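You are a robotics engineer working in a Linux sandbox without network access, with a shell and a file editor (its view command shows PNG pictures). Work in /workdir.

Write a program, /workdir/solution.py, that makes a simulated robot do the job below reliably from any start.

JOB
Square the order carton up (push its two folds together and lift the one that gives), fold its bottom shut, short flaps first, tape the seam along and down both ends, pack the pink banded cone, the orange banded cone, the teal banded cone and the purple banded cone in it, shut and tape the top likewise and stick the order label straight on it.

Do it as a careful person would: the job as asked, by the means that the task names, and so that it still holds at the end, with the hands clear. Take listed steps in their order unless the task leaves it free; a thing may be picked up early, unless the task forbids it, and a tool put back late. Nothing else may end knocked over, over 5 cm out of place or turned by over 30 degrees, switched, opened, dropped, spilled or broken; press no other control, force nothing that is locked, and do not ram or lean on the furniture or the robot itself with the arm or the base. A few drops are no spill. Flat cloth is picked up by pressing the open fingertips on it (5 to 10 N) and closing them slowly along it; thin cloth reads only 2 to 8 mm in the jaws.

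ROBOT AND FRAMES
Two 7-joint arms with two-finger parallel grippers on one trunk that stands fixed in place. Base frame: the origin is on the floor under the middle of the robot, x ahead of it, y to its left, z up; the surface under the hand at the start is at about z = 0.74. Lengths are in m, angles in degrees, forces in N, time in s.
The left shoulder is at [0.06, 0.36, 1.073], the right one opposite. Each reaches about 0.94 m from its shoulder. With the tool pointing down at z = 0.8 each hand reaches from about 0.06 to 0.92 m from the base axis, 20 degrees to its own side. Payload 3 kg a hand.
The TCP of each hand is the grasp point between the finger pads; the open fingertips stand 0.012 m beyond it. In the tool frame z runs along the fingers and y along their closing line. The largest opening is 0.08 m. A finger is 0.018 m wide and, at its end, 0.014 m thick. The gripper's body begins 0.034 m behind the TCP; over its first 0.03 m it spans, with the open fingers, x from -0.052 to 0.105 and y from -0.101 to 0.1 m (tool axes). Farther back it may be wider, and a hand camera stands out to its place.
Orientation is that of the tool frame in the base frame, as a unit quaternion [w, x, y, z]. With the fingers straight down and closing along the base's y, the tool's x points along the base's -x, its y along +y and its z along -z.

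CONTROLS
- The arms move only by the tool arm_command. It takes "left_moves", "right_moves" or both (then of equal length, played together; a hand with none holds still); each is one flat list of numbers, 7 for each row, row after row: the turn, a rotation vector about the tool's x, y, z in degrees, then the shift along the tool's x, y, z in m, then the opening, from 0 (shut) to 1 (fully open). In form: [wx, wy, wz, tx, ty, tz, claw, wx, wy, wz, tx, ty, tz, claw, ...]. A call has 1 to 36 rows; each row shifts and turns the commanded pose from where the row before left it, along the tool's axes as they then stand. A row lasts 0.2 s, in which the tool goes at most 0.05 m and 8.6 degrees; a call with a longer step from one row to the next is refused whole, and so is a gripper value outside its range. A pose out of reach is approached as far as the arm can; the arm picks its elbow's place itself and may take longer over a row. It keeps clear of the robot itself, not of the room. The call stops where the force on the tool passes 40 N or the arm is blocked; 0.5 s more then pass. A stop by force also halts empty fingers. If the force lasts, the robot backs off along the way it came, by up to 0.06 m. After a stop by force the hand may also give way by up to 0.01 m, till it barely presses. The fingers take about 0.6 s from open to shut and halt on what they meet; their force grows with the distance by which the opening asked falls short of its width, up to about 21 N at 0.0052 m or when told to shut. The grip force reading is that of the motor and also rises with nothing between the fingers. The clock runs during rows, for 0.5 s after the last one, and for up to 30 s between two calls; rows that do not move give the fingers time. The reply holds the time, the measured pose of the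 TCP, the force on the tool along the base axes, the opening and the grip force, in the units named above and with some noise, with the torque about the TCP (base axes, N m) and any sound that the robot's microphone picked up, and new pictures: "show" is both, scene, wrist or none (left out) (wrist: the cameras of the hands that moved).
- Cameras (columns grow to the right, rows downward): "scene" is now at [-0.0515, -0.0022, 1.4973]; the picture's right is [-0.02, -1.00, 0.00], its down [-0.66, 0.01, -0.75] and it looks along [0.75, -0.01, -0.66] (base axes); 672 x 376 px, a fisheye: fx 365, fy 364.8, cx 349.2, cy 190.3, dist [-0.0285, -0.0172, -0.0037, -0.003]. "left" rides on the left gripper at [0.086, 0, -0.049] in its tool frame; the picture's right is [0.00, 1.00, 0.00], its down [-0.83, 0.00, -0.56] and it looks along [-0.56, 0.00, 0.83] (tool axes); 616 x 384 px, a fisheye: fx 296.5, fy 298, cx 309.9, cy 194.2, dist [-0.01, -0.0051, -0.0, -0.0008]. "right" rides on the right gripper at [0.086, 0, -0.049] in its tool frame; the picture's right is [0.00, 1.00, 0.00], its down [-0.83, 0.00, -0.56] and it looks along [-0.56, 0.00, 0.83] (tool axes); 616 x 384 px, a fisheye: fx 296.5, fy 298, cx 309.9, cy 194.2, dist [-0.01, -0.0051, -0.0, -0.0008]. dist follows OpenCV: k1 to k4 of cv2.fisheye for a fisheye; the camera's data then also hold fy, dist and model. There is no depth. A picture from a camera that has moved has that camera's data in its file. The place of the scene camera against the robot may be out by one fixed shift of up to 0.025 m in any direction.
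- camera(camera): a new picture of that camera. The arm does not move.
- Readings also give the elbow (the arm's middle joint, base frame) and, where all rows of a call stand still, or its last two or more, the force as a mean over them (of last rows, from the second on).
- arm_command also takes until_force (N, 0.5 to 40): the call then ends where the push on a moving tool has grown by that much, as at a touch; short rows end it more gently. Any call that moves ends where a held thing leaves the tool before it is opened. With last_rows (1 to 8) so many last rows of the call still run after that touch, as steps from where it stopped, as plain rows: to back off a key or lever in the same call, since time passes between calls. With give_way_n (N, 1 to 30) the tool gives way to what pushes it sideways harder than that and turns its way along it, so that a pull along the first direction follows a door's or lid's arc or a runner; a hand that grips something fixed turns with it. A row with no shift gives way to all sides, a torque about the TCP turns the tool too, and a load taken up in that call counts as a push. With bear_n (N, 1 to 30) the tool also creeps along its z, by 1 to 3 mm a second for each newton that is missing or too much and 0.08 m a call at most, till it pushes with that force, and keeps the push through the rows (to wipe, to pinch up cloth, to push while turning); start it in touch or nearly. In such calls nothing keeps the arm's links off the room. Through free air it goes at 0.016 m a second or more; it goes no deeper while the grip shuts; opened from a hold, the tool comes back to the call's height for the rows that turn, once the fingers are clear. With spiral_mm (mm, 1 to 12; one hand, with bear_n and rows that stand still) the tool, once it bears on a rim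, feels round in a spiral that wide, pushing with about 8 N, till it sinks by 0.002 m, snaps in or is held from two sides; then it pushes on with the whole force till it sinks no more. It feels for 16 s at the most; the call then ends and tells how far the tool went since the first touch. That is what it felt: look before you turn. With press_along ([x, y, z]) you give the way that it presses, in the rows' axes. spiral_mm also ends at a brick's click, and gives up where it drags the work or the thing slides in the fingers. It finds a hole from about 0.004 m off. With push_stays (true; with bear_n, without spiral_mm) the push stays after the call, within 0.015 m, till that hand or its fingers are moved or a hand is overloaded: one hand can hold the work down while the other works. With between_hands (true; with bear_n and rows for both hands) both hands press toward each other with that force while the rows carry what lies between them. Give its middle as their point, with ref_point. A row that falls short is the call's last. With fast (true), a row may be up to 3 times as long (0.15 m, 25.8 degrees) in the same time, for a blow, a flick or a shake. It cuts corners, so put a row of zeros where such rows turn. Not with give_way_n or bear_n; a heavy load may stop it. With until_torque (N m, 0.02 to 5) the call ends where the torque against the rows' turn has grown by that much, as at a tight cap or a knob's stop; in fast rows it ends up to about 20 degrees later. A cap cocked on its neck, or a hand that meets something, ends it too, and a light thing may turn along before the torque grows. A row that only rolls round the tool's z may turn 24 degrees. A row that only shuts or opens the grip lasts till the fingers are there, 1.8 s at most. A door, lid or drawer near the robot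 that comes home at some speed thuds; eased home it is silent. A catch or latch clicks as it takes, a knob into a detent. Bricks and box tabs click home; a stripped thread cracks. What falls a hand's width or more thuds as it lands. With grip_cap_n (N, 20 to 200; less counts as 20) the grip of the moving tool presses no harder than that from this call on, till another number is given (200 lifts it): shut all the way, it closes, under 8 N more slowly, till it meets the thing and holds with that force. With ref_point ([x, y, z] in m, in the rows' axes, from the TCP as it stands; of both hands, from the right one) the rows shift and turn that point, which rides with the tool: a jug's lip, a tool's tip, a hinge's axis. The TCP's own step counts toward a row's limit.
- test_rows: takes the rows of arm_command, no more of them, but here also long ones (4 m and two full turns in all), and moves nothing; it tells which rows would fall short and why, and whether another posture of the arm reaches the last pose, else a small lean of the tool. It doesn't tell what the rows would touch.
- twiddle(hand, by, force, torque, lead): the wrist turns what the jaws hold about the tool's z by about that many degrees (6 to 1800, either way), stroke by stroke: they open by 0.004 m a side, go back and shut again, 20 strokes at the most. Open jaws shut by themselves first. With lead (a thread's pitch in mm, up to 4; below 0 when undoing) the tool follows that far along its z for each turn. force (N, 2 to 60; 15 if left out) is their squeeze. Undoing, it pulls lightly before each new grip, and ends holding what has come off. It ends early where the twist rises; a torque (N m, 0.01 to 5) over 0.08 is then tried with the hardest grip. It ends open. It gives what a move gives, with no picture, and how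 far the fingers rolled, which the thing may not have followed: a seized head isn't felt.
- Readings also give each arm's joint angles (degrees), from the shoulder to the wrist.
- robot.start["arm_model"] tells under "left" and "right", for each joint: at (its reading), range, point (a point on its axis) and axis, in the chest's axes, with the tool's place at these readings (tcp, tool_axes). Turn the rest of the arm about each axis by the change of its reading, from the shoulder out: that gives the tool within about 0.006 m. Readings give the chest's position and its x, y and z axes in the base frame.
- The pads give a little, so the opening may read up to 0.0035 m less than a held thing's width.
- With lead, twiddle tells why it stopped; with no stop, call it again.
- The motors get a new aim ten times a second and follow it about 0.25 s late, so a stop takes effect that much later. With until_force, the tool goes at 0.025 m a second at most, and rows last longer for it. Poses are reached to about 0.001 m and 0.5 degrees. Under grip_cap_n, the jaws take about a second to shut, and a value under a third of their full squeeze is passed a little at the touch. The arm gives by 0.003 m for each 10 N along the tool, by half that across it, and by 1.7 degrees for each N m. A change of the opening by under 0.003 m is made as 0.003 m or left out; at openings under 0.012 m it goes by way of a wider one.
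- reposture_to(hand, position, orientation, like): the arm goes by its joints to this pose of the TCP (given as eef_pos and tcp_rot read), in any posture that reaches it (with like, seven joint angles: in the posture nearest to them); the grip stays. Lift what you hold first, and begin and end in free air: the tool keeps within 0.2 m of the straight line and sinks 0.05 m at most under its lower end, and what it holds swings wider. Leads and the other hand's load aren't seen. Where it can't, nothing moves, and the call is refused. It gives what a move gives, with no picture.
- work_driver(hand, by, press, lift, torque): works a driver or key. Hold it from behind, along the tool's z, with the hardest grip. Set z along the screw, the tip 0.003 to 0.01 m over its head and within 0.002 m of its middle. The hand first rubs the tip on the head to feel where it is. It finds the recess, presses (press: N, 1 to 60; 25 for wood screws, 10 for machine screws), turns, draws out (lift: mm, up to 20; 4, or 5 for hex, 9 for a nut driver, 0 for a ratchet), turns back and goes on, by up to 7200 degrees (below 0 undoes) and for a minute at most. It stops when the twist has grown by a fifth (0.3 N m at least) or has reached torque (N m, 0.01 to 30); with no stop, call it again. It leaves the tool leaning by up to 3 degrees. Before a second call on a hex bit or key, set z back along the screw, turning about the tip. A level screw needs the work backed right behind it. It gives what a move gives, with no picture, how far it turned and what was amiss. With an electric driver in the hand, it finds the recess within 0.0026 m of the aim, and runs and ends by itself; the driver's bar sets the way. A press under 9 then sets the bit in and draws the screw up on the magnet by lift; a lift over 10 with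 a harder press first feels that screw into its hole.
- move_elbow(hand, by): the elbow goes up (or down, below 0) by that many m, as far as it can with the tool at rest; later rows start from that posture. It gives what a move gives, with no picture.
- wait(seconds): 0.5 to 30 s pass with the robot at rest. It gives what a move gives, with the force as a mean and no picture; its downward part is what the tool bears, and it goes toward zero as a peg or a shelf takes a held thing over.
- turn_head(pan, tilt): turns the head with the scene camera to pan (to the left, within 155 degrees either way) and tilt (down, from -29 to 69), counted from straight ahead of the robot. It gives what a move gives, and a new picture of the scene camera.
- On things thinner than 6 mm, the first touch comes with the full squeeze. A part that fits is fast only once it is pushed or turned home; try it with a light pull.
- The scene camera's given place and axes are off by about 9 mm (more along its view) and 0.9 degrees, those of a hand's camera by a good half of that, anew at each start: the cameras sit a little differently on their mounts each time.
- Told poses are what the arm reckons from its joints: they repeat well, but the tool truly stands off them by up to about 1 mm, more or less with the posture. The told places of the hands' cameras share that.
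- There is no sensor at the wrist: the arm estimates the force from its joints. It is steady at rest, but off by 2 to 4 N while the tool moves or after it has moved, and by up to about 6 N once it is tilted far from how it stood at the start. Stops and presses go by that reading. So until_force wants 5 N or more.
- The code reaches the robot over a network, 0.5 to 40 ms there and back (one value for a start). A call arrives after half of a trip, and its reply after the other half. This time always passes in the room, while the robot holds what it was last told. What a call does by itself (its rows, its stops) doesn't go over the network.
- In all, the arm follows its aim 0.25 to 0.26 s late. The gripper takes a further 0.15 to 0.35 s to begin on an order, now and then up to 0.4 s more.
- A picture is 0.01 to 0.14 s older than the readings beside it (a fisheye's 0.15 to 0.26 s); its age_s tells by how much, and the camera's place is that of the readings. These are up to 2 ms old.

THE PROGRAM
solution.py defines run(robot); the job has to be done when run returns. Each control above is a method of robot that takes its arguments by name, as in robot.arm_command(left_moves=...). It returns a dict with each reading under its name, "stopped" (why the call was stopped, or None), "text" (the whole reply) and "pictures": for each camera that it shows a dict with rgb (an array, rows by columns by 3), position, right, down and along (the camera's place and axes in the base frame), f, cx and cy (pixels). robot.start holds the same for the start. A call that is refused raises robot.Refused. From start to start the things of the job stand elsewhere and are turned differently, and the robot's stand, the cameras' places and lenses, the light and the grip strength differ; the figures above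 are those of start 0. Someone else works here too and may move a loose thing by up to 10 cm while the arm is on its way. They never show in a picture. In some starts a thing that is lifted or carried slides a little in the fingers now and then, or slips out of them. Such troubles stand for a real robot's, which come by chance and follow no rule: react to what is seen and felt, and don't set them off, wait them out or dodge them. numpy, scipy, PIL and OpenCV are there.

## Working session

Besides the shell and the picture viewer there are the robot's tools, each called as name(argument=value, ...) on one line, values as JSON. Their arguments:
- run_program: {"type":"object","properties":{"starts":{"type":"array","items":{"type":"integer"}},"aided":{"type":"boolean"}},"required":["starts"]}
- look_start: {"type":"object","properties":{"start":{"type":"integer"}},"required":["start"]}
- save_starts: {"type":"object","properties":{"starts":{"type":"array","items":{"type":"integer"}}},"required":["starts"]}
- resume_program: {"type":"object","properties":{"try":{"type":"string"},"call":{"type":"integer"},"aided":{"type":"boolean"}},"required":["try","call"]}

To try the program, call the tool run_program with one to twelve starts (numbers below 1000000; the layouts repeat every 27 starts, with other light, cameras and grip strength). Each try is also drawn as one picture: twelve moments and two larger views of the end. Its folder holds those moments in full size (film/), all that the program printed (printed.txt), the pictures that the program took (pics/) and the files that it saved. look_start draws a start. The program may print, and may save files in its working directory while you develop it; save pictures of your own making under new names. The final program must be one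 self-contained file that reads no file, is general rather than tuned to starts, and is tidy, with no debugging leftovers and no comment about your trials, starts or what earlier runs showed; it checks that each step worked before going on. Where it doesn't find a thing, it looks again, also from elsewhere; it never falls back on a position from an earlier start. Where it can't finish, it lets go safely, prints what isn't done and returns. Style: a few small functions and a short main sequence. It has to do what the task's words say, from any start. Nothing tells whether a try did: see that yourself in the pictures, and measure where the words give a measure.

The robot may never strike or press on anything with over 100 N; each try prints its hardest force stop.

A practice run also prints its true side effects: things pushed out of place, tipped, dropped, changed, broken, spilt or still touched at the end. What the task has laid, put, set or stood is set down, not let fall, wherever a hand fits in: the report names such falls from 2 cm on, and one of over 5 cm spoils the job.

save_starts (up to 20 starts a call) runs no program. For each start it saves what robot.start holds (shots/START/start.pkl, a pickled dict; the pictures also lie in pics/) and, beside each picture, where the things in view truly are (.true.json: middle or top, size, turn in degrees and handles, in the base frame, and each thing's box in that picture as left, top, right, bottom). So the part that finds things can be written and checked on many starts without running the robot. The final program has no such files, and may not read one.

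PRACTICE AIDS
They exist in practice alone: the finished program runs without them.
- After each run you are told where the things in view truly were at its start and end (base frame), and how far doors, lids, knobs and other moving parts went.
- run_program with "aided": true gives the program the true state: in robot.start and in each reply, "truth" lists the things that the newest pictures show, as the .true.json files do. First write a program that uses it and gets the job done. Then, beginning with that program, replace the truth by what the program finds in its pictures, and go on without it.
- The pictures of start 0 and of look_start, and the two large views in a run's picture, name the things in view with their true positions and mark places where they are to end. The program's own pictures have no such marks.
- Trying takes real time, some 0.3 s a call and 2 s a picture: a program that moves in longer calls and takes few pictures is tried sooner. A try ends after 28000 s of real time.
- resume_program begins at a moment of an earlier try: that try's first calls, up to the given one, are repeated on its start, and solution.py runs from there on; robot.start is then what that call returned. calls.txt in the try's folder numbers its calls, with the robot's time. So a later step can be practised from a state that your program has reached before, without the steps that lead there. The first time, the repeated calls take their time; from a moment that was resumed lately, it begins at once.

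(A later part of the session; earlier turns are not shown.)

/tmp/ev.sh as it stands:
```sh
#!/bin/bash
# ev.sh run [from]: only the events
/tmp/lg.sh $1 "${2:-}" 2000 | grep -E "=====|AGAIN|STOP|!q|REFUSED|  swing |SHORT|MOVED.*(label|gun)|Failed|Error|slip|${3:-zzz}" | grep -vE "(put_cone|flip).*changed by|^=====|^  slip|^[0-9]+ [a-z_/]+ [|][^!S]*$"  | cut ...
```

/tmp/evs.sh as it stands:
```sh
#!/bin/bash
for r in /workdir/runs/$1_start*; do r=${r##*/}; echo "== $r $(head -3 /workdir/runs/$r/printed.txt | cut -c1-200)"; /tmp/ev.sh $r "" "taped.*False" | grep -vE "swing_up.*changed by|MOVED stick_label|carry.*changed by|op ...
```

run_program(starts=[1006,1009,1011,1012,1013,1017,1022,1010,1002,1000], aided=true)

```text
start 1006: the program ran to its end; ended at 1187 s after 670 calls; force stops 0; side effects: none; picture: runs/094_start1006/film.png
truly, at the start (base frame, m): pink banded cone middle [0.88, -0.23, 0.787], turned 104.0 degrees; order carton inside top [0.584, 0.044, 0.818], turned -77.0 degrees; orange banded cone middle [0.635, -0.274, 0.787], turned -136.0 degrees; teal banded cone middle [0.554, -0.25, 0.787], turned -117.0 degrees; purple banded cone middle [0.653, -0.453, 0.787], turned -73.0 degrees; order label middle [0.783, -0.354, 0.815], turned -102.0 degrees; order carton left bottom flap middle [0.538, 0.065, 0.748], turned to 0.0 degrees (shut 90.0, open 0.0); order carton front bottom flap middle [0.541, 0.034, 0.742], turned to 0.0 degrees (shut 90.0, open 0.0); order carton left wall middle [0.631, 0.085, 0.748], turned to 2.0 degrees (shut 90.0, open 0.0); order carton back bottom flap middle [0.574, -0.112, 0.751], turned to 0.0 degrees (shut 90.0, open 0.0); order carton back wall middle [0.67, -0.09, 0.751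], turned to 178.0 degrees (shut 90.0, open 0.0); order carton left top flap middle [0.723, 0.106, 0.748], turned to 0.0 degrees (shut 90.0, open 0.0); order carton front top flap middle [0.734, 0.078, 0.742], turned to 0.0 degrees (shut 90.0, open 0.0)
truly, at the end (base frame, m): order carton middle [0.565, 0.078, 0.802], turned 18.0 degrees; order label middle [0.604, -0.031, 0.865], turned -72.0 degrees; order carton front top flap middle [0.577, 0.041, 0.863], turned to 90.2 degrees (shut 90.0, open 0.0); order carton back top flap middle [0.599, -0.033, 0.863], turned to 90.2 degrees (shut 90.0, open 0.0); order carton left top flap middle [0.523, -0.018, 0.859], turned to 89.9 degrees (shut 90.0, open 0.0); order carton right top flap middle [0.653, 0.026, 0.859], turned to 89.9 degrees (shut 90.0, open 0.0); order carton back wall middle [0.611, -0.069, 0.802], turned to 89.0 degrees (shut 90.0, open 0.0); order carton left wall middle [0.487, -0.03, 0.802], turned to 91.0 degrees (shut 90.0, open 0.0)
truly, parts that move: order carton left bottom flap turns from 90 (shut) to 0 (open) degrees: 0 at the start, 0 to 95.8 on the way, 89.7 at the end; order carton front bottom flap turns from 90 (shut) to 0 (open) degrees: 0 at the start, -1.4 to 90.3 on the way, 90 at the end; order carton left wall turns from 90 (shut) to 0 (open) degrees: 2 at the start, 2 to 135 on the way, 91 at the end; order carton back bottom flap turns from 90 (shut) to 0 (open) degrees: 0 at the start, -13.6 to 90.3 on the way, 90 at the end; order carton back wall turns from 90 (shut) to 0 (open) degrees: 178 at the start, 45 to 178 on the way, 89 at the end; order carton left top flap turns from 90 (shut) to 0 (open) degrees: 0 at the start, -23.8 to 90.1 on the way, 89.9 at the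 end; order carton front top flap turns from 90 (shut) to 0 (open) degrees: 0 at the start, -48.8 to 90.3 on the way, 90.2 at the end; order carton back top flap turns from 90 (shut) to 0 (open) degrees: 0 at the start, -48.6 to 90.3 on the way, 90.2 at the end

start 1009: the program ran to its end; ended at 1228 s after 717 calls; force stops 0; side effects: none; picture: runs/094_start1009/film.png
truly, at the start (base frame, m): pink banded cone middle [0.542, -0.283, 0.787], turned 2.0 degrees; order carton inside top [0.455, 0.2, 0.818], turned -79.0 degrees; orange banded cone middle [0.469, -0.262, 0.787], turned 142.0 degrees; teal banded cone middle [0.419, -0.171, 0.787], turned 25.0 degrees; purple banded cone middle [0.653, -0.239, 0.787], turned 153.0 degrees; order label middle [0.564, -0.107, 0.815], turned -87.0 degrees; leaflet middle [0.865, 0.222, 0.873], turned -86.0 degrees; label feeder middle [0.59, -0.106, 0.777], turned -87.0 degrees; order carton back top flap middle [0.634, 0.081, 0.751], turned to 0.0 degrees (shut 90.0, open 0.0); order carton front top flap middle [0.606, 0.229, 0.742], turned to 0.0 degrees (shut 90.0, open 0.0); order carton left top flap middle [0.597, 0.258, 0.748], turned to 0.0 degrees (shut 90.0, open 0.0); order carton back wall middle [0.537, 0.063, 0.751], turned to 178.0 degrees (shut 90.0, open 0.0); order carton left wall middle [0.503, 0.24, 0.748], turned to 2.0 degrees (shut 90.0, open 0.0); red tape gun middle [0.576, 0.427, 0.769], turned 7.0 degrees; order carton back bottom flap middle [0.439, 0.045, 0.751], turned to 0.0 degrees (shut 90.0, open 0.0); order carton left bottom flap middle [0.41, 0.222, 0.748], turned to 0.0 degrees (shut 90.0, open 0.0)
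truly, at the end (base frame, m): order carton middle [0.465, 0.213, 0.802], turned 7.0 degrees; order label middle [0.476, 0.101, 0.865], turned -83.0 degrees; order carton front top flap middle [0.47, 0.175, 0.863], turned to 90.2 degrees (shut 90.0, open 0.0); order carton right top flap middle [0.54, 0.146, 0.859], turned to 89.9 degrees (shut 90.0, open 0.0); order carton back top flap middle [0.475, 0.098, 0.863], turned to 90.2 degrees (shut 90.0, open 0.0); order carton left top flap middle [0.404, 0.128, 0.859], turned to 89.9 degrees (shut 90.0, open 0.0); order carton left wall middle [0.366, 0.124, 0.802], turned to 91.5 degrees (shut 90.0, open 0.0); order carton back wall middle [0.479, 0.06, 0.802], turned to 88.5 degrees (shut 90.0, open 0.0); label feeder middle [0.59, -0.106, 0.777], turned -87.0 degrees
truly, parts that move: order carton back top flap turns from 90 (shut) to 0 (open) degrees: 0 at the start, -76.6 to 90.4 on the way, 90.2 at the end; order carton front top flap turns from 90 (shut) to 0 (open) degrees: 0 at the start, -48.7 to 90.4 on the way, 90.2 at the end; order carton left top flap turns from 90 (shut) to 0 (open) degrees: 0 at the start, -23.7 to 90.6 on the way, 89.9 at the end; order carton back wall turns from 90 (shut) to 0 (open) degrees: 178 at the start, 45 to 178 on the way, 88.5 at the end; order carton left wall turns from 90 (shut) to 0 (open) degrees: 2 at the start, 2 to 135 on the way, 91.5 at the end; order carton back bottom flap turns from 90 (shut) to 0 (open) degrees: 0 at the start, -22.3 to 90.3 on the way, 90 at the end; order carton left bottom flap turns from 90 (shut) to 0 (open) degrees: 0 at the start, 0 to 98.9 on the way, 89.7 at the end; order carton right bottom flap turns from 90 (shut) to 0 (open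) degrees: -0 at the start, -0 to 99.3 on the way, 89.7 at the end

start 1011: the program ran to its end; ended at 1323 s after 787 calls; force stops 0; side effects: none; picture: runs/094_start1011/film.png
truly, at the start (base frame, m): pink banded cone middle [0.499, -0.146, 0.787], turned 137.0 degrees; order carton inside top [0.473, 0.18, 0.818], turned -94.0 degrees; orange banded cone middle [0.355, -0.334, 0.787], turned -144.0 degrees; teal banded cone middle [0.395, -0.179, 0.787], turned -158.0 degrees; purple banded cone middle [0.484, -0.325, 0.787], turned -40.0 degrees; order label middle [0.609, -0.153, 0.815], turned -82.0 degrees; order carton left wall middle [0.529, 0.206, 0.748], turned to 2.0 degrees (shut 90.0, open 0.0); order carton left top flap middle [0.624, 0.2, 0.748], turned to 0.0 degrees (shut 90.0, open 0.0); order carton left bottom flap middle [0.435, 0.213, 0.748], turned to 0.0 degrees (shut 90.0, open 0.0); order carton front top flap middle [0.626, 0.17, 0.742], turned to 0.0 degrees (shut 90.0, open 0.0); order carton front bottom flap middle [0.429, 0.183, 0.742], turned to 0.0 degrees (shut 90.0, open 0.0); order carton back wall middle [0.517, 0.027, 0.751], turned to 178.0 degrees (shut 90.0, open 0.0); leaflet middle [0.799, 0.23, 0.873], turned -103.0 degrees; order carton back top flap middle [0.616, 0.02, 0.751], turned to 0.0 degrees (shut 90.0, open 0.0); order carton back bottom flap middle [0.419, 0.033, 0.751], turned to 0.0 degrees (shut 90.0, open 0.0); red tape gun middle [0.485, 0.379, 0.769], turned 4.0 degrees
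truly, at the end (base frame, m): order carton middle [0.434, 0.091, 0.802], turned 1.0 degrees; order label middle [0.441, -0.023, 0.865], turned -90.0 degrees; order carton front top flap middle [0.435, 0.053, 0.863], turned to 90.3 degrees (shut 90.0, open 0.0); order carton back top flap middle [0.432, -0.024, 0.863], turned to 90.3 degrees (shut 90.0, open 0.0); order carton right top flap middle [0.502, 0.016, 0.859], turned to 90.0 degrees (shut 90.0, open 0.0); red tape gun middle [0.485, 0.379, 0.769], turned 5.0 degrees; order carton left top flap middle [0.365, 0.012, 0.859], turned to 90.0 degrees (shut 90.0, open 0.0); order carton back wall middle [0.432, -0.062, 0.802], turned to 88.6 degrees (shut 90.0, open 0.0); label feeder middle [0.635, -0.149, 0.777], turned -82.0 degrees
truly, parts that move: order carton left wall turns from 90 (shut) to 0 (open) degrees: 2 at the start, 2 to 135 on the way, 91.4 at the end; order carton left top flap turns from 90 (shut) to 0 (open) degrees: 0 at the start, -23 to 92.6 on the way, 90 at the end; order carton left bottom flap turns from 90 (shut) to 0 (open) degrees: 0 at the start, 0 to 97.6 on the way, 89.7 at the end; order carton front top flap turns from 90 (shut) to 0 (open) degrees: 0 at the start, -48.8 to 90.4 on the way, 90.3 at the end; order carton front bottom flap turns from 90 (shut) to 0 (open) degrees: 0 at the start, -1 to 90.4 on the way, 90 at the end; order carton back wall turns from 90 (shut) to 0 (open) degrees: 178 at the start, 45 to 178 on the way, 88.6 at the end; order carton back top flap turns from 90 (shut) to 0 (open) degrees: 0 at the start, -49 to 90.5 on the way, 90.3 at the end; order carton back bottom flap turns from 90 (shut) to 0 (open) degrees: 0 at the start, -18.6 to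 90.3 on the way, 90 at the end

start 1012: the program ran to its end; ended at 1078 s after 606 calls; force stops 0; side effects: order carton back top is still touched; order carton front top is still touched; picture: runs/094_start1012/film.png
truly, at the start (base frame, m): pink banded cone middle [0.393, -0.251, 0.787], turned -165.0 degrees; order carton inside top [0.549, 0.302, 0.818], turned -100.0 degrees; orange banded cone middle [0.414, -0.073, 0.787], turned 6.0 degrees; teal banded cone middle [0.513, -0.015, 0.787], turned -6.0 degrees; purple banded cone middle [0.552, -0.255, 0.787], turned -31.0 degrees; order label middle [0.619, -0.06, 0.815], turned -99.0 degrees; order carton left wall middle [0.608, 0.322, 0.748], turned to 2.0 degrees (shut 90.0, open 0.0); order carton left top flap middle [0.701, 0.306, 0.748], turned to 0.0 degrees (shut 90.0, open 0.0); order carton front top flap middle [0.7, 0.276, 0.742], turned to 0.0 degrees (shut 90.0, open 0.0); order carton left bottom flap middle [0.514, 0.339, 0.748], turned to 0.0 degrees (shut 90.0, open 0.0); order carton front bottom flap middle [0.505, 0.31, 0.742], turned to 0.0 degrees (shut 90.0, open 0.0); order carton back wall middle [0.577, 0.145, 0.751], turned to 178.0 degrees (shut 90.0, open 0.0); order carton back top flap middle [0.674, 0.128, 0.751], turned to 0.0 degrees (shut 90.0, open 0.0); order carton right wall middle [0.572, 0.115, 0.744], turned to 2.0 degrees (shut 90.0, open 0.0); order carton back bottom flap middle [0.479, 0.162, 0.751], turned to 0.0 degrees (shut 90.0, open 0.0); red tape gun middle [0.541, 0.491, 0.769], turned 2.0 degrees
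truly, at the end (base frame, m): order carton middle [0.422, -0.006, 0.802], turned -1.0 degrees; order label middle [0.619, -0.06, 0.815], turned -99.0 degrees; order carton right top flap middle [0.488, -0.082, 0.857], turned to 93.6 degrees (shut 90.0, open 0.0); order carton back top flap middle [0.417, -0.121, 0.863], turned to 90.4 degrees (shut 90.0, open 0.0); order carton front top flap middle [0.422, -0.044, 0.863], turned to 90.5 degrees (shut 90.0, open 0.0); order carton right wall middle [0.526, -0.084, 0.802], turned to 91.6 degrees (shut 90.0, open 0.0); order carton back wall middle [0.416, -0.159, 0.802], turned to 88.4 degrees (shut 90.0, open 0.0); order carton left top flap middle [0.35, -0.083, 0.858], turned to 92.0 degrees (shut 90.0, open 0.0); order carton left wall middle [0.312, -0.081, 0.802], turned to 91.6 degrees (shut 90.0, open 0.0); label feeder middle [0.645, -0.065, 0.777], turned -99.0 degrees; leaflet middle [0.847, 0.077, 0.873], turned -96.0 degrees
truly, parts that move: order carton left wall turns from 90 (shut) to 0 (open) degrees: 2 at the start, 2 to 135 on the way, 91.6 at the end; order carton left top flap turns from 90 (shut) to 0 (open) degrees: 0 at the start, -24 to 92 on the way, 92 at the end; order carton front top flap turns from 90 (shut) to 0 (open) degrees: 0 at the start, -48.9 to 90.5 on the way, 90.5 at the end; order carton left bottom flap turns from 90 (shut) to 0 (open) degrees: 0 at the start, 0 to 99.7 on the way, 89.8 at the end; order carton front bottom flap turns from 90 (shut) to 0 (open) degrees: 0 at the start, -1.4 to 90.3 on the way, 90.1 at the end; order carton back wall turns from 90 (shut) to 0 (open) degrees: 178 at the start, 45 to 178 on the way, 88.4 at the end; order carton back top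 flap turns from 90 (shut) to 0 (open) degrees: 0 at the start, -49 to 90.4 on the way, 90.4 at the end; order carton right wall turns from 90 (shut) to 0 (open) degrees: 2 at the start, 2 to 135 on the way, 91.6 at the end
FAILED top Failed('the seam could not be taped')

start 1013: the program ran to its end; ended at 1161 s after 653 calls; force stops 0; side effects: none; picture: runs/094_start1013/film.png
truly, at the start (base frame, m): pink banded cone middle [0.506, -0.135, 0.787], turned -85.0 degrees; order carton inside top [0.63, 0.201, 0.818], turned -79.0 degrees; orange banded cone middle [0.681, -0.1, 0.787], turned 25.0 degrees; teal banded cone middle [0.743, -0.256, 0.787], turned 69.0 degrees; purple banded cone middle [0.606, -0.114, 0.787], turned 114.0 degrees; order label middle [0.793, -0.107, 0.815], turned -99.0 degrees; order carton left bottom flap middle [0.585, 0.223, 0.748], turned to 0.0 degrees (shut 90.0, open 0.0); order carton front bottom flap middle [0.586, 0.192, 0.742], turned to 0.0 degrees (shut 90.0, open 0.0); order carton left wall middle [0.678, 0.241, 0.748], turned to 2.0 degrees (shut 90.0, open 0.0); red tape gun middle [0.655, 0.424, 0.769], turned -6.0 degrees; order carton back bottom flap middle [0.614, 0.045, 0.751], turned to 0.0 degrees (shut 90.0, open 0.0); label feeder middle [0.818, -0.111, 0.777], turned -99.0 degrees; order carton left top flap middle [0.771, 0.258, 0.748], turned to 0.0 degrees (shut 90.0, open 0.0); order carton front top flap middle [0.781, 0.229, 0.742], turned to 0.0 degrees (shut 90.0, open 0.0); order carton back wall middle [0.712, 0.064, 0.751], turned to 178.0 degrees (shut 90.0, open 0.0)
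truly, at the end (base frame, m): order carton middle [0.544, 0.159, 0.802], turned 10.0 degrees; order label middle [0.57, 0.048, 0.865], turned -80.0 degrees; order carton front top flap middle [0.551, 0.121, 0.863], turned to 90.2 degrees (shut 90.0, open 0.0); order carton left top flap middle [0.489, 0.07, 0.859], turned to 89.9 degrees (shut 90.0, open 0.0); order carton right top flap middle [0.624, 0.096, 0.859], turned to 89.9 degrees (shut 90.0, open 0.0); order carton back top flap middle [0.562, 0.045, 0.863], turned to 90.2 degrees (shut 90.0, open 0.0); order carton left wall middle [0.451, 0.064, 0.802], turned to 91.2 degrees (shut 90.0, open 0.0)
truly, parts that move: order carton left bottom flap turns from 90 (shut) to 0 (open) degrees: 0 at the start, 0 to 97.7 on the way, 89.7 at the end; order carton front bottom flap turns from 90 (shut) to 0 (open) degrees: 0 at the start, -1.4 to 90.3 on the way, 90 at the end; order carton left wall turns from 90 (shut) to 0 (open) degrees: 2 at the start, 2 to 135 on the way, 91.2 at the end; order carton back bottom flap turns from 90 (shut) to 0 (open) degrees: 0 at the start, -19.9 to 90.3 on the way, 90 at the end; order carton left top flap turns from 90 (shut) to 0 (open) degrees: 0 at the start, -21.8 to 90.7 on the way, 89.9 at the end; order carton front top flap turns from 90 (shut) to 0 (open) degrees: 0 at the start, -48.8 to 90.4 on the way, 90.2 at the end; order carton back wall turns from 90 (shut) to 0 (open) degrees: 178 at the start, 45 to 178 on the way, 88.8 at the end; order carton back top flap turns from 90 (shut) to 0 (open) degrees: 0 at the start, -48.7 to 90.4 on the way, 90.2 at the end

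start 1017: the program ran to its end; ended at 1900 s after 1058 calls; force stops 4, the hardest at 44 N; side effects: none; picture: runs/094_start1017/film.png
truly, at the start (base frame, m): pink banded cone middle [0.455, -0.083, 0.787], turned 139.0 degrees; order carton inside top [0.402, 0.271, 0.818], turned -93.0 degrees; orange banded cone middle [0.583, -0.242, 0.787], turned -137.0 degrees; teal banded cone middle [0.364, -0.031, 0.787], turned -119.0 degrees; purple banded cone middle [0.369, -0.171, 0.787], turned 125.0 degrees; order label middle [0.599, -0.057, 0.815], turned -85.0 degrees; order carton left top flap middle [0.554, 0.293, 0.748], turned to 0.0 degrees (shut 90.0, open 0.0); order carton front top flap middle [0.556, 0.262, 0.742], turned to 0.0 degrees (shut 90.0, open 0.0); order carton left wall middle [0.459, 0.298, 0.748], turned to 2.0 degrees (shut 90.0, open 0.0); red tape gun middle [0.479, 0.473, 0.769], turned 3.0 degrees; label feeder middle [0.625, -0.055, 0.777], turned -85.0 degrees; order carton left bottom flap middle [0.364, 0.304, 0.748], turned to 0.0 degrees (shut 90.0, open 0.0); order carton back top flap middle [0.547, 0.113, 0.751], turned to 0.0 degrees (shut 90.0, open 0.0); order carton front bottom flap middle [0.358, 0.274, 0.742], turned to 0.0 degrees (shut 90.0, open 0.0); leaflet middle [0.84, 0.234, 0.873], turned -93.0 degrees; order carton back wall middle [0.448, 0.119, 0.751], turned to 178.0 degrees (shut 90.0, open 0.0)
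truly, at the end (base frame, m): order carton middle [0.432, 0.192, 0.802], turned 0.0 degrees; order label middle [0.436, 0.08, 0.865], turned -91.0 degrees; order carton front top flap middle [0.432, 0.154, 0.863], turned to 90.3 degrees (shut 90.0, open 0.0); order carton right top flap middle [0.499, 0.116, 0.859], turned to 90.0 degrees (shut 90.0, open 0.0); order carton back top flap middle [0.428, 0.077, 0.863], turned to 90.2 degrees (shut 90.0, open 0.0); order carton left top flap middle [0.361, 0.115, 0.859], turned to 90.0 degrees (shut 90.0, open 0.0); order carton right wall middle [0.537, 0.115, 0.802], turned to 91.1 degrees (shut 90.0, open 0.0); order carton left wall middle [0.323, 0.116, 0.802], turned to 91.1 degrees (shut 90.0, open 0.0); order carton back wall middle [0.428, 0.039, 0.802], turned to 88.9 degrees (shut 90.0, open 0.0)
truly, parts that move: order carton left top flap turns from 90 (shut) to 0 (open) degrees: 0 at the start, -24.9 to 91.8 on the way, 90 at the end; order carton front top flap turns from 90 (shut) to 0 (open) degrees: 0 at the start, -49 to 90.4 on the way, 90.3 at the end; order carton left wall turns from 90 (shut) to 0 (open) degrees: 2 at the start, 2 to 135 on the way, 91.1 at the end; order carton left bottom flap turns from 90 (shut) to 0 (open) degrees: 0 at the start, 0 to 99.1 on the way, 89.7 at the end; order carton back top flap turns from 90 (shut) to 0 (open) degrees: 0 at the start, -49.2 to 90.4 on the way, 90.2 at the end; order carton front bottom flap turns from 90 (shut) to 0 (open) degrees: 0 at the start, -1.3 to 90.4 on the way, 90 at the end; order carton back wall turns from 90 (shut) to 0 (open) degrees: 178 at the start, 45 to 178 on the way, 88.9 at the end; order carton right top flap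 turns from 90 (shut) to 0 (open) degrees: -0 at the start, -43.9 to 92.1 on the way, 90 at the end

start 1022: the program ran to its end; ended at 1195 s after 685 calls; force stops 0; side effects: none; picture: runs/094_start1022/film.png
truly, at the start (base frame, m): pink banded cone middle [0.34, -0.103, 0.787], turned -3.0 degrees; order carton inside top [0.404, 0.194, 0.818], turned -84.0 degrees; orange banded cone middle [0.503, -0.168, 0.787], turned 64.0 degrees; teal banded cone middle [0.644, 0.068, 0.787], turned 112.0 degrees; purple banded cone middle [0.49, -0.287, 0.787], turned -40.0 degrees; order label middle [0.618, -0.103, 0.815], turned -112.0 degrees; label feeder middle [0.642, -0.113, 0.777], turned -112.0 degrees; order carton left top flap middle [0.549, 0.24, 0.748], turned to 0.0 degrees (shut 90.0, open 0.0); order carton front top flap middle [0.556, 0.211, 0.742], turned to 0.0 degrees (shut 90.0, open 0.0); order carton left wall middle [0.455, 0.23, 0.748], turned to 2.0 degrees (shut 90.0, open 0.0); order carton back top flap middle [0.573, 0.062, 0.751], turned to 0.0 degrees (shut 90.0, open 0.0); red tape gun middle [0.577, 0.434, 0.769], turned 0.0 degrees; order carton back wall middle [0.474, 0.051, 0.751], turned to 178.0 degrees (shut 90.0, open 0.0); order carton left bottom flap middle [0.361, 0.22, 0.748], turned to 0.0 degrees (shut 90.0, open 0.0); order carton front bottom flap middle [0.36, 0.19, 0.742], turned to 0.0 degrees (shut 90.0, open 0.0); order carton right wall middle [0.478, 0.021, 0.744], turned to 2.0 degrees (shut 90.0, open 0.0)
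truly, at the end (base frame, m): order carton middle [0.462, 0.213, 0.802], turned 3.0 degrees; order label middle [0.467, 0.099, 0.865], turned -88.0 degrees; order carton front top flap middle [0.464, 0.175, 0.863], turned to 90.2 degrees (shut 90.0, open 0.0); order carton right top flap middle [0.532, 0.141, 0.859], turned to 89.9 degrees (shut 90.0, open 0.0); order carton back top flap middle [0.464, 0.097, 0.863], turned to 90.2 degrees (shut 90.0, open 0.0); order carton left top flap middle [0.395, 0.131, 0.859], turned to 89.9 degrees (shut 90.0, open 0.0); order carton left wall middle [0.357, 0.13, 0.802], turned to 91.6 degrees (shut 90.0, open 0.0); order carton back wall middle [0.466, 0.059, 0.802], turned to 88.4 degrees (shut 90.0, open 0.0)
truly, parts that move: order carton left top flap turns from 90 (shut) to 0 (open) degrees: 0 at the start, -23.4 to 90.7 on the way, 89.9 at the end; order carton front top flap turns from 90 (shut) to 0 (open) degrees: 0 at the start, -48.8 to 90.4 on the way, 90.2 at the end; order carton left wall turns from 90 (shut) to 0 (open) degrees: 2 at the start, 2 to 135 on the way, 91.6 at the end; order carton back top flap turns from 90 (shut) to 0 (open) degrees: 0 at the start, -48.9 to 90.4 on the way, 90.2 at the end; order carton back wall turns from 90 (shut) to 0 (open) degrees: 178 at the start, 45 to 178 on the way, 88.4 at the end; order carton left bottom flap turns from 90 (shut) to 0 (open) degrees: 0 at the start, 0 to 97.9 on the way, 89.7 at the end; order carton front bottom flap turns from 90 (shut) to 0 (open) degrees: 0 at the start, 0 to 90.3 on the way, 90 at the end; order carton right wall turns from 90 (shut) to 0 (open) degrees: 2 at the start, 2 to 135 on the way, 91.6 at the end

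start 1010: the program ran to its end; ended at 1063 s after 619 calls; force stops 0; side effects: none; picture: runs/094_start1010/film.png
truly, at the start (base frame, m): pink banded cone middle [0.427, -0.252, 0.787], turned 176.0 degrees; order carton inside top [0.495, 0.058, 0.819], turned -60.0 degrees; orange banded cone middle [0.565, -0.37, 0.787], turned -93.0 degrees; teal banded cone middle [0.516, -0.248, 0.787], turned 4.0 degrees; purple banded cone middle [0.46, -0.337, 0.787], turned -170.0 degrees; order label middle [0.713, -0.316, 0.815], turned -71.0 degrees; order carton left bottom flap middle [0.445, 0.064, 0.748], turned to 0.0 degrees (shut 90.0, open 0.0); order carton left wall middle [0.528, 0.112, 0.748], turned to 2.0 degrees (shut 90.0, open 0.0); order carton front bottom flap middle [0.457, 0.036, 0.742], turned to -0.0 degrees (shut 90.0, open 0.0); order carton left top flap middle [0.61, 0.159, 0.748], turned to 0.0 degrees (shut 90.0, open 0.0); order carton front top flap middle [0.629, 0.135, 0.742], turned to -0.0 degrees (shut 90.0, open 0.0); order carton back bottom flap middle [0.532, -0.094, 0.751], turned to 0.0 degrees (shut 90.0, open 0.0); order carton back wall middle [0.617, -0.044, 0.751], turned to 178.0 degrees (shut 90.0, open 0.0); order carton right bottom flap middle [0.55, -0.118, 0.744], turned to -0.0 degrees (shut 90.0, open 0.0); order carton back top flap middle [0.703, 0.005, 0.751], turned to 0.0 degrees (shut 90.0, open 0.0); red tape gun middle [0.617, 0.289, 0.769], turned 0.0 degrees
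truly, at the end (base frame, m): order carton middle [0.484, 0.055, 0.802], turned 9.0 degrees; order label middle [0.505, -0.056, 0.865], turned -82.0 degrees; order carton back top flap middle [0.497, -0.059, 0.863], turned to 90.3 degrees (shut 90.0, open 0.0); order carton front top flap middle [0.49, 0.018, 0.863], turned to 90.2 degrees (shut 90.0, open 0.0); order carton left top flap middle [0.425, -0.032, 0.859], turned to 90.0 degrees (shut 90.0, open 0.0); order carton back wall middle [0.502, -0.097, 0.802], turned to 88.4 degrees (shut 90.0, open 0.0); order carton right top flap middle [0.561, -0.01, 0.859], turned to 90.0 degrees (shut 90.0, open 0.0); red tape gun middle [0.62, 0.29, 0.769], turned 0.0 degrees
truly, parts that move: order carton left bottom flap turns from 90 (shut) to 0 (open) degrees: 0 at the start, 0 to 100.7 on the way, 89.7 at the end; order carton left wall turns from 90 (shut) to 0 (open) degrees: 2 at the start, 2 to 135 on the way, 91.6 at the end; order carton front bottom flap turns from 90 (shut) to 0 (open) degrees: -0 at the start, -0 to 90.3 on the way, 90 at the end; order carton left top flap turns from 90 (shut) to 0 (open) degrees: 0 at the start, -24 to 90.5 on the way, 90 at the end; order carton front top flap turns from 90 (shut) to 0 (open) degrees: -0 at the start, -48.9 to 90.4 on the way, 90.2 at the end; order carton back bottom flap turns from 90 (shut) to 0 (open) degrees: 0 at the start, -13.5 to 90.3 on the way, 90 at the end; order carton back wall turns from 90 (shut) to 0 (open) degrees: 178 at the start, 45 to 178 on the way, 88.4 at the end; order carton right bottom flap turns from 90 (shut) to 0 (open) degrees: -0 at the start, -0 to 101.7 on the way, 89.7 at the end

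start 1002: the program ran to its end; ended at 1143 s after 651 calls; force stops 0; side effects: teal banded cone was let fall 3 cm into its place; picture: runs/094_start1002/film.png
truly, at the start (base frame, m): pink banded cone middle [0.589, -0.119, 0.787], turned 96.0 degrees; order carton inside top [0.597, 0.216, 0.818], turned -86.0 degrees; orange banded cone middle [0.497, -0.173, 0.787], turned 173.0 degrees; teal banded cone middle [0.84, 0.046, 0.787], turned 92.0 degrees; purple banded cone middle [0.631, -0.298, 0.787], turned 124.0 degrees; order label middle [0.767, -0.092, 0.815], turned -101.0 degrees; order carton left bottom flap middle [0.555, 0.243, 0.748], turned to 0.0 degrees (shut 90.0, open 0.0); order carton front bottom flap middle [0.553, 0.213, 0.742], turned to 0.0 degrees (shut 90.0, open 0.0); order carton back bottom flap middle [0.565, 0.063, 0.751], turned to 0.0 degrees (shut 90.0, open 0.0); order carton left wall middle [0.649, 0.25, 0.748], turned to 2.0 degrees (shut 90.0, open 0.0); order carton right bottom flap middle [0.571, 0.033, 0.744], turned to -0.0 degrees (shut 90.0, open 0.0); order carton back wall middle [0.663, 0.071, 0.751], turned to 178.0 degrees (shut 90.0, open 0.0); order carton right wall middle [0.666, 0.04, 0.744], turned to 2.0 degrees (shut 90.0, open 0.0); order carton left top flap middle [0.744, 0.257, 0.748], turned to 0.0 degrees (shut 90.0, open 0.0); order carton front top flap middle [0.75, 0.228, 0.742], turned to 0.0 degrees (shut 90.0, open 0.0); order carton back top flap middle [0.762, 0.078, 0.751], turned to 0.0 degrees (shut 90.0, open 0.0)
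truly, at the end (base frame, m): order carton middle [0.555, 0.189, 0.802], turned 11.0 degrees; order label middle [0.584, 0.08, 0.865], turned -80.0 degrees; order carton front top flap middle [0.563, 0.152, 0.863], turned to 90.2 degrees (shut 90.0, open 0.0); order carton left top flap middle [0.502, 0.1, 0.859], turned to 89.9 degrees (shut 90.0, open 0.0); order carton right top flap middle [0.636, 0.127, 0.859], turned to 89.9 degrees (shut 90.0, open 0.0); order carton back top flap middle [0.575, 0.075, 0.863], turned to 90.2 degrees (shut 90.0, open 0.0); order carton left wall middle [0.464, 0.093, 0.802], turned to 90.9 degrees (shut 90.0, open 0.0)
truly, parts that move: order carton left bottom flap turns from 90 (shut) to 0 (open) degrees: 0 at the start, 0 to 97.3 on the way, 89.7 at the end; order carton front bottom flap turns from 90 (shut) to 0 (open) degrees: 0 at the start, -1.5 to 90.3 on the way, 90 at the end; order carton back bottom flap turns from 90 (shut) to 0 (open) degrees: 0 at the start, -18 to 90.3 on the way, 90 at the end; order carton left wall turns from 90 (shut) to 0 (open) degrees: 2 at the start, 2 to 135 on the way, 90.9 at the end; order carton right bottom flap turns from 90 (shut) to 0 (open) degrees: -0 at the start, -0 to 98.5 on the way, 89.7 at the end; order carton back wall turns from 90 (shut) to 0 (open) degrees: 178 at the start, 45 to 178 on the way, 89.1 at the end; order carton right wall turns from 90 (shut) to 0 (open) degrees: 2 at the start, 2 to 135 on the way, 90.9 at the end; order carton left top flap turns from 90 (shut) to 0 (open) degrees: 0 at the start, -24.8 to 90.5 on the way, 89.9 at the end

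start 1000: the program ran to its end; ended at 1178 s after 691 calls; force stops 0; side effects: none; picture: runs/094_start1000/film.png
truly, at the start (base frame, m): pink banded cone middle [0.445, -0.119, 0.787], turned 102.0 degrees; order carton inside top [0.47, 0.175, 0.818], turned -63.0 degrees; orange banded cone middle [0.586, -0.254, 0.787], turned -3.0 degrees; teal banded cone middle [0.525, -0.105, 0.787], turned 149.0 degrees; purple banded cone middle [0.512, -0.213, 0.787], turned -88.0 degrees; order label middle [0.674, -0.103, 0.815], turned -64.0 degrees; order carton left wall middle [0.505, 0.227, 0.748], turned to 2.0 degrees (shut 90.0, open 0.0); order carton left top flap middle [0.589, 0.27, 0.748], turned to 0.0 degrees (shut 90.0, open 0.0); order carton front top flap middle [0.606, 0.245, 0.742], turned to 0.0 degrees (shut 90.0, open 0.0); order carton back wall middle [0.586, 0.066, 0.751], turned to 178.0 degrees (shut 90.0, open 0.0); label feeder middle [0.698, -0.091, 0.777], turned -64.0 degrees; order carton back top flap middle [0.674, 0.111, 0.751], turned to 0.0 degrees (shut 90.0, open 0.0); order carton left bottom flap middle [0.42, 0.184, 0.748], turned to 0.0 degrees (shut 90.0, open 0.0); order carton front bottom flap middle [0.43, 0.155, 0.742], turned to 0.0 degrees (shut 90.0, open 0.0); order carton right wall middle [0.6, 0.039, 0.744], turned to 2.0 degrees (shut 90.0, open 0.0); order carton right top flap middle [0.684, 0.082, 0.744], turned to -0.0 degrees (shut 90.0, open 0.0)
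truly, at the end (base frame, m): order carton middle [0.444, 0.063, 0.802], turned 11.0 degrees; order label middle [0.471, -0.047, 0.865], turned -80.0 degrees; order carton back top flap middle [0.462, -0.051, 0.863], turned to 90.3 degrees (shut 90.0, open 0.0); order carton front top flap middle [0.451, 0.026, 0.863], turned to 90.3 degrees (shut 90.0, open 0.0); order carton left top flap middle [0.389, -0.026, 0.859], turned to 90.0 degrees (shut 90.0, open 0.0); order carton right top flap middle [0.524, 0.001, 0.859], turned to 90.0 degrees (shut 90.0, open 0.0); order carton back wall middle [0.469, -0.088, 0.802], turned to 88.6 degrees (shut 90.0, open 0.0); red tape gun middle [0.524, 0.422, 0.769], turned 2.0 degrees
truly, parts that move: order carton left wall turns from 90 (shut) to 0 (open) degrees: 2 at the start, 2 to 135 on the way, 91.4 at the end; order carton left top flap turns from 90 (shut) to 0 (open) degrees: 0 at the start, -23.7 to 90.6 on the way, 90 at the end; order carton front top flap turns from 90 (shut) to 0 (open) degrees: 0 at the start, -48.9 to 90.4 on the way, 90.3 at the end; order carton back wall turns from 90 (shut) to 0 (open) degrees: 178 at the start, 45 to 178 on the way, 88.6 at the end; order carton back top flap turns from 90 (shut) to 0 (open) degrees: 0 at the start, -49 to 90.4 on the way, 90.3 at the end; order carton left bottom flap turns from 90 (shut) to 0 (open) degrees: 0 at the start, 0 to 90.2 on the way, 89.7 at the end; order carton front bottom flap turns from 90 (shut) to 0 (open) degrees: 0 at the start, -1.5 to 90.3 on the way, 90 at the end; order carton right wall turns from 90 (shut) to 0 (open) degrees: 2 at the start, 2 to 135 on the way, 91.4 at the end
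```

```bash
cd /workdir; /tmp/evs.sh 094; wc -l src/*.py
```

```text
== 094_start1000 
28 pick_cone/lift_cone | r 512,-212,929 F0,0,-2 o0 STOP row 3 (right hand): the held thing left the tool; the comma
AGAIN the purple cone could not be stood aside
== 094_start1002 
== 094_start1006 
  SHORT run_tape/roll left h row 31 (row 31: the arm is stretched; short by 0.005 m and 1.0 degrees)
  SHORT fly/clear left h row 4 (row 4: the arm is stretched; short by 0.019 m and 0.0 degrees)
331 fly/clear | l 500,270,1180 F-1,-3,0 o0 | r 500,-450,1180 e0,-180,0 F-2,2,-2 !q-11,-4,-10,106,19,104,-25
  SHORT fly/clear left h row 3 (row 3: the arm is stretched; short by 0.021 m and 0.0 degrees)
400 fly/clear | l 501,269,1179 F-1,-1,0 | r 434,-32,1130 e-66,239,-50 F0,3,1 !q23,-14,18,126,3,63,-52
  SHORT run_tape/roll left h row 6 (row 6: the arm would meet the other arm; short by 0.003 m and 0.0 degrees)
  SHORT run_tape/roll left h row 1 (row 1: the arm would meet the other arm; short by 0.004 m and 1.0 degrees)
578 run_tape/roll | l 483,-34,1058 e-22,-8,-2 a5 F-2,-2,1 o23 T0.35 O22.6 !q26,-4,16,135,110,27,-126
  SHORT fly/clear left h row 6 (row 6: the arm is stretched; short by 0.02 m and 0.0 degrees)
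623 fly/clear | l 500,270,1179 F-2,-1,0 o0 | r 500,-450,1180 e0,-180,0 F0,1,-1 !q-12,-4,-9,106,19,104,-25
== 094_start1009 
403 put_cone | r 456,-76,1044 e-20,-155,0 a2 F0,1,2 o0 !q9,-13,24,138,20,48,-89 STOP row 13 (right hand): the held thing left the tool; the comm heard
AGAIN the pink cone could not be packed
== 094_start1010 
== 094_start1011 
  taped seal/tape_down_end [41] False 999
  taped seal/tape_down_end [41, 42] False 999
471 put_cone | r 552,-350,1043 e147,-239,0 a5 F0,0,0 o9 !q4,-6,3,131,-24,60,-76 STOP row 7 (right hand): the held thing left the tool; the comma heard
AGAIN the purple cone could not be packed
540 put_cone | r 504,-434,1044 e99,-324,0 a7 F1,0,0 o0 !q0,-16,-2,142,-27,54,-83 STOP row 4 (right hand): the held thing left the tool; the comma hear
AGAIN the purple cone could not be packed
== 094_start1012 FAILED top Failed('the seam could not be taped')
262 take_gun | l 502,472,856 e0,0,-14 F0,2,0 o0 STOP row 5 (left hand): the held thing left the tool; the comman
AGAIN the tape gun could not be taken
  MOVED pick_cone/approach red tape gun [541. 491. 769.   2.   0.] [529. 481. 769.   1.   0.]
AGAIN the seam could not be taped
    raise Failed(what)
<run_path>.Failed: the seam could not be taped
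== 094_start1013 
== 094_start1017 
AGAIN the teal cone could not be packed
677 run_tape | r 370,-154,880 e0,-1,11 F0,0,0 STOP row 4 (right hand): the force on the tool passed its limit
  MOVED gun_slip/gun_slip pink banded cone [385. -42. 793.   0.   7.] [352. -45. 793.   0.   7.]
  MOVED gun_slip/gun_slip orange banded cone [356. -72. 793.  -0.   8.] [323. -75. 793.  -0.   8.]
  MOVED gun_slip/gun_slip teal banded cone [ 384. -106.  793.    0.    8.] [ 353. -109.  793.    0.    8.]
  MOVED gun_slip/gun_slip purple banded cone [ 357. -137.  793.    0.    7.] [ 327. -140.  793.    0.    7.]
  taped seal/tape_down_end [106] False 900
  taped seal/tape_down_end [106, 107] False 900
  taped seal/tape_down_end [106, 107, 108] False 900
AGAIN the seam could not be taped
741 fold_long | r 387,-96,880 e1,0,11 F1,-1,0 STOP row 3 (right hand): the force on the tool passed its limit
777 run_tape | r 341,-156,880 e2,0,11 a1 F1,0,6 STOP row 4 (right hand): the force on the tool passed its limit
  MOVED gun_slip/gun_slip pink banded cone [353. -45. 793.   0.   7.] [396. -51. 793.   0.   7.]
  MOVED gun_slip/gun_slip orange banded cone [324. -75. 793.  -0.   8.] [364. -79. 793.  -0.   8.]
== 094_start1022 
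AGAIN the flat carton could not be slid into the open
  swing right [ 53. -10.  35. 168. 135. 153.  86.] got [-41. -57.  70. 131.   1.  49. -32.]
  283 src/a_core.py
  308 src/b_see.py
  163 src/c_room.py
  174 src/d_paths.py
   90 src/dbg.py
  270 src/e_steps.py
  262 src/f_seal.py
   49 src/g_main.py
    3 src/t1.py
 1602 total
```

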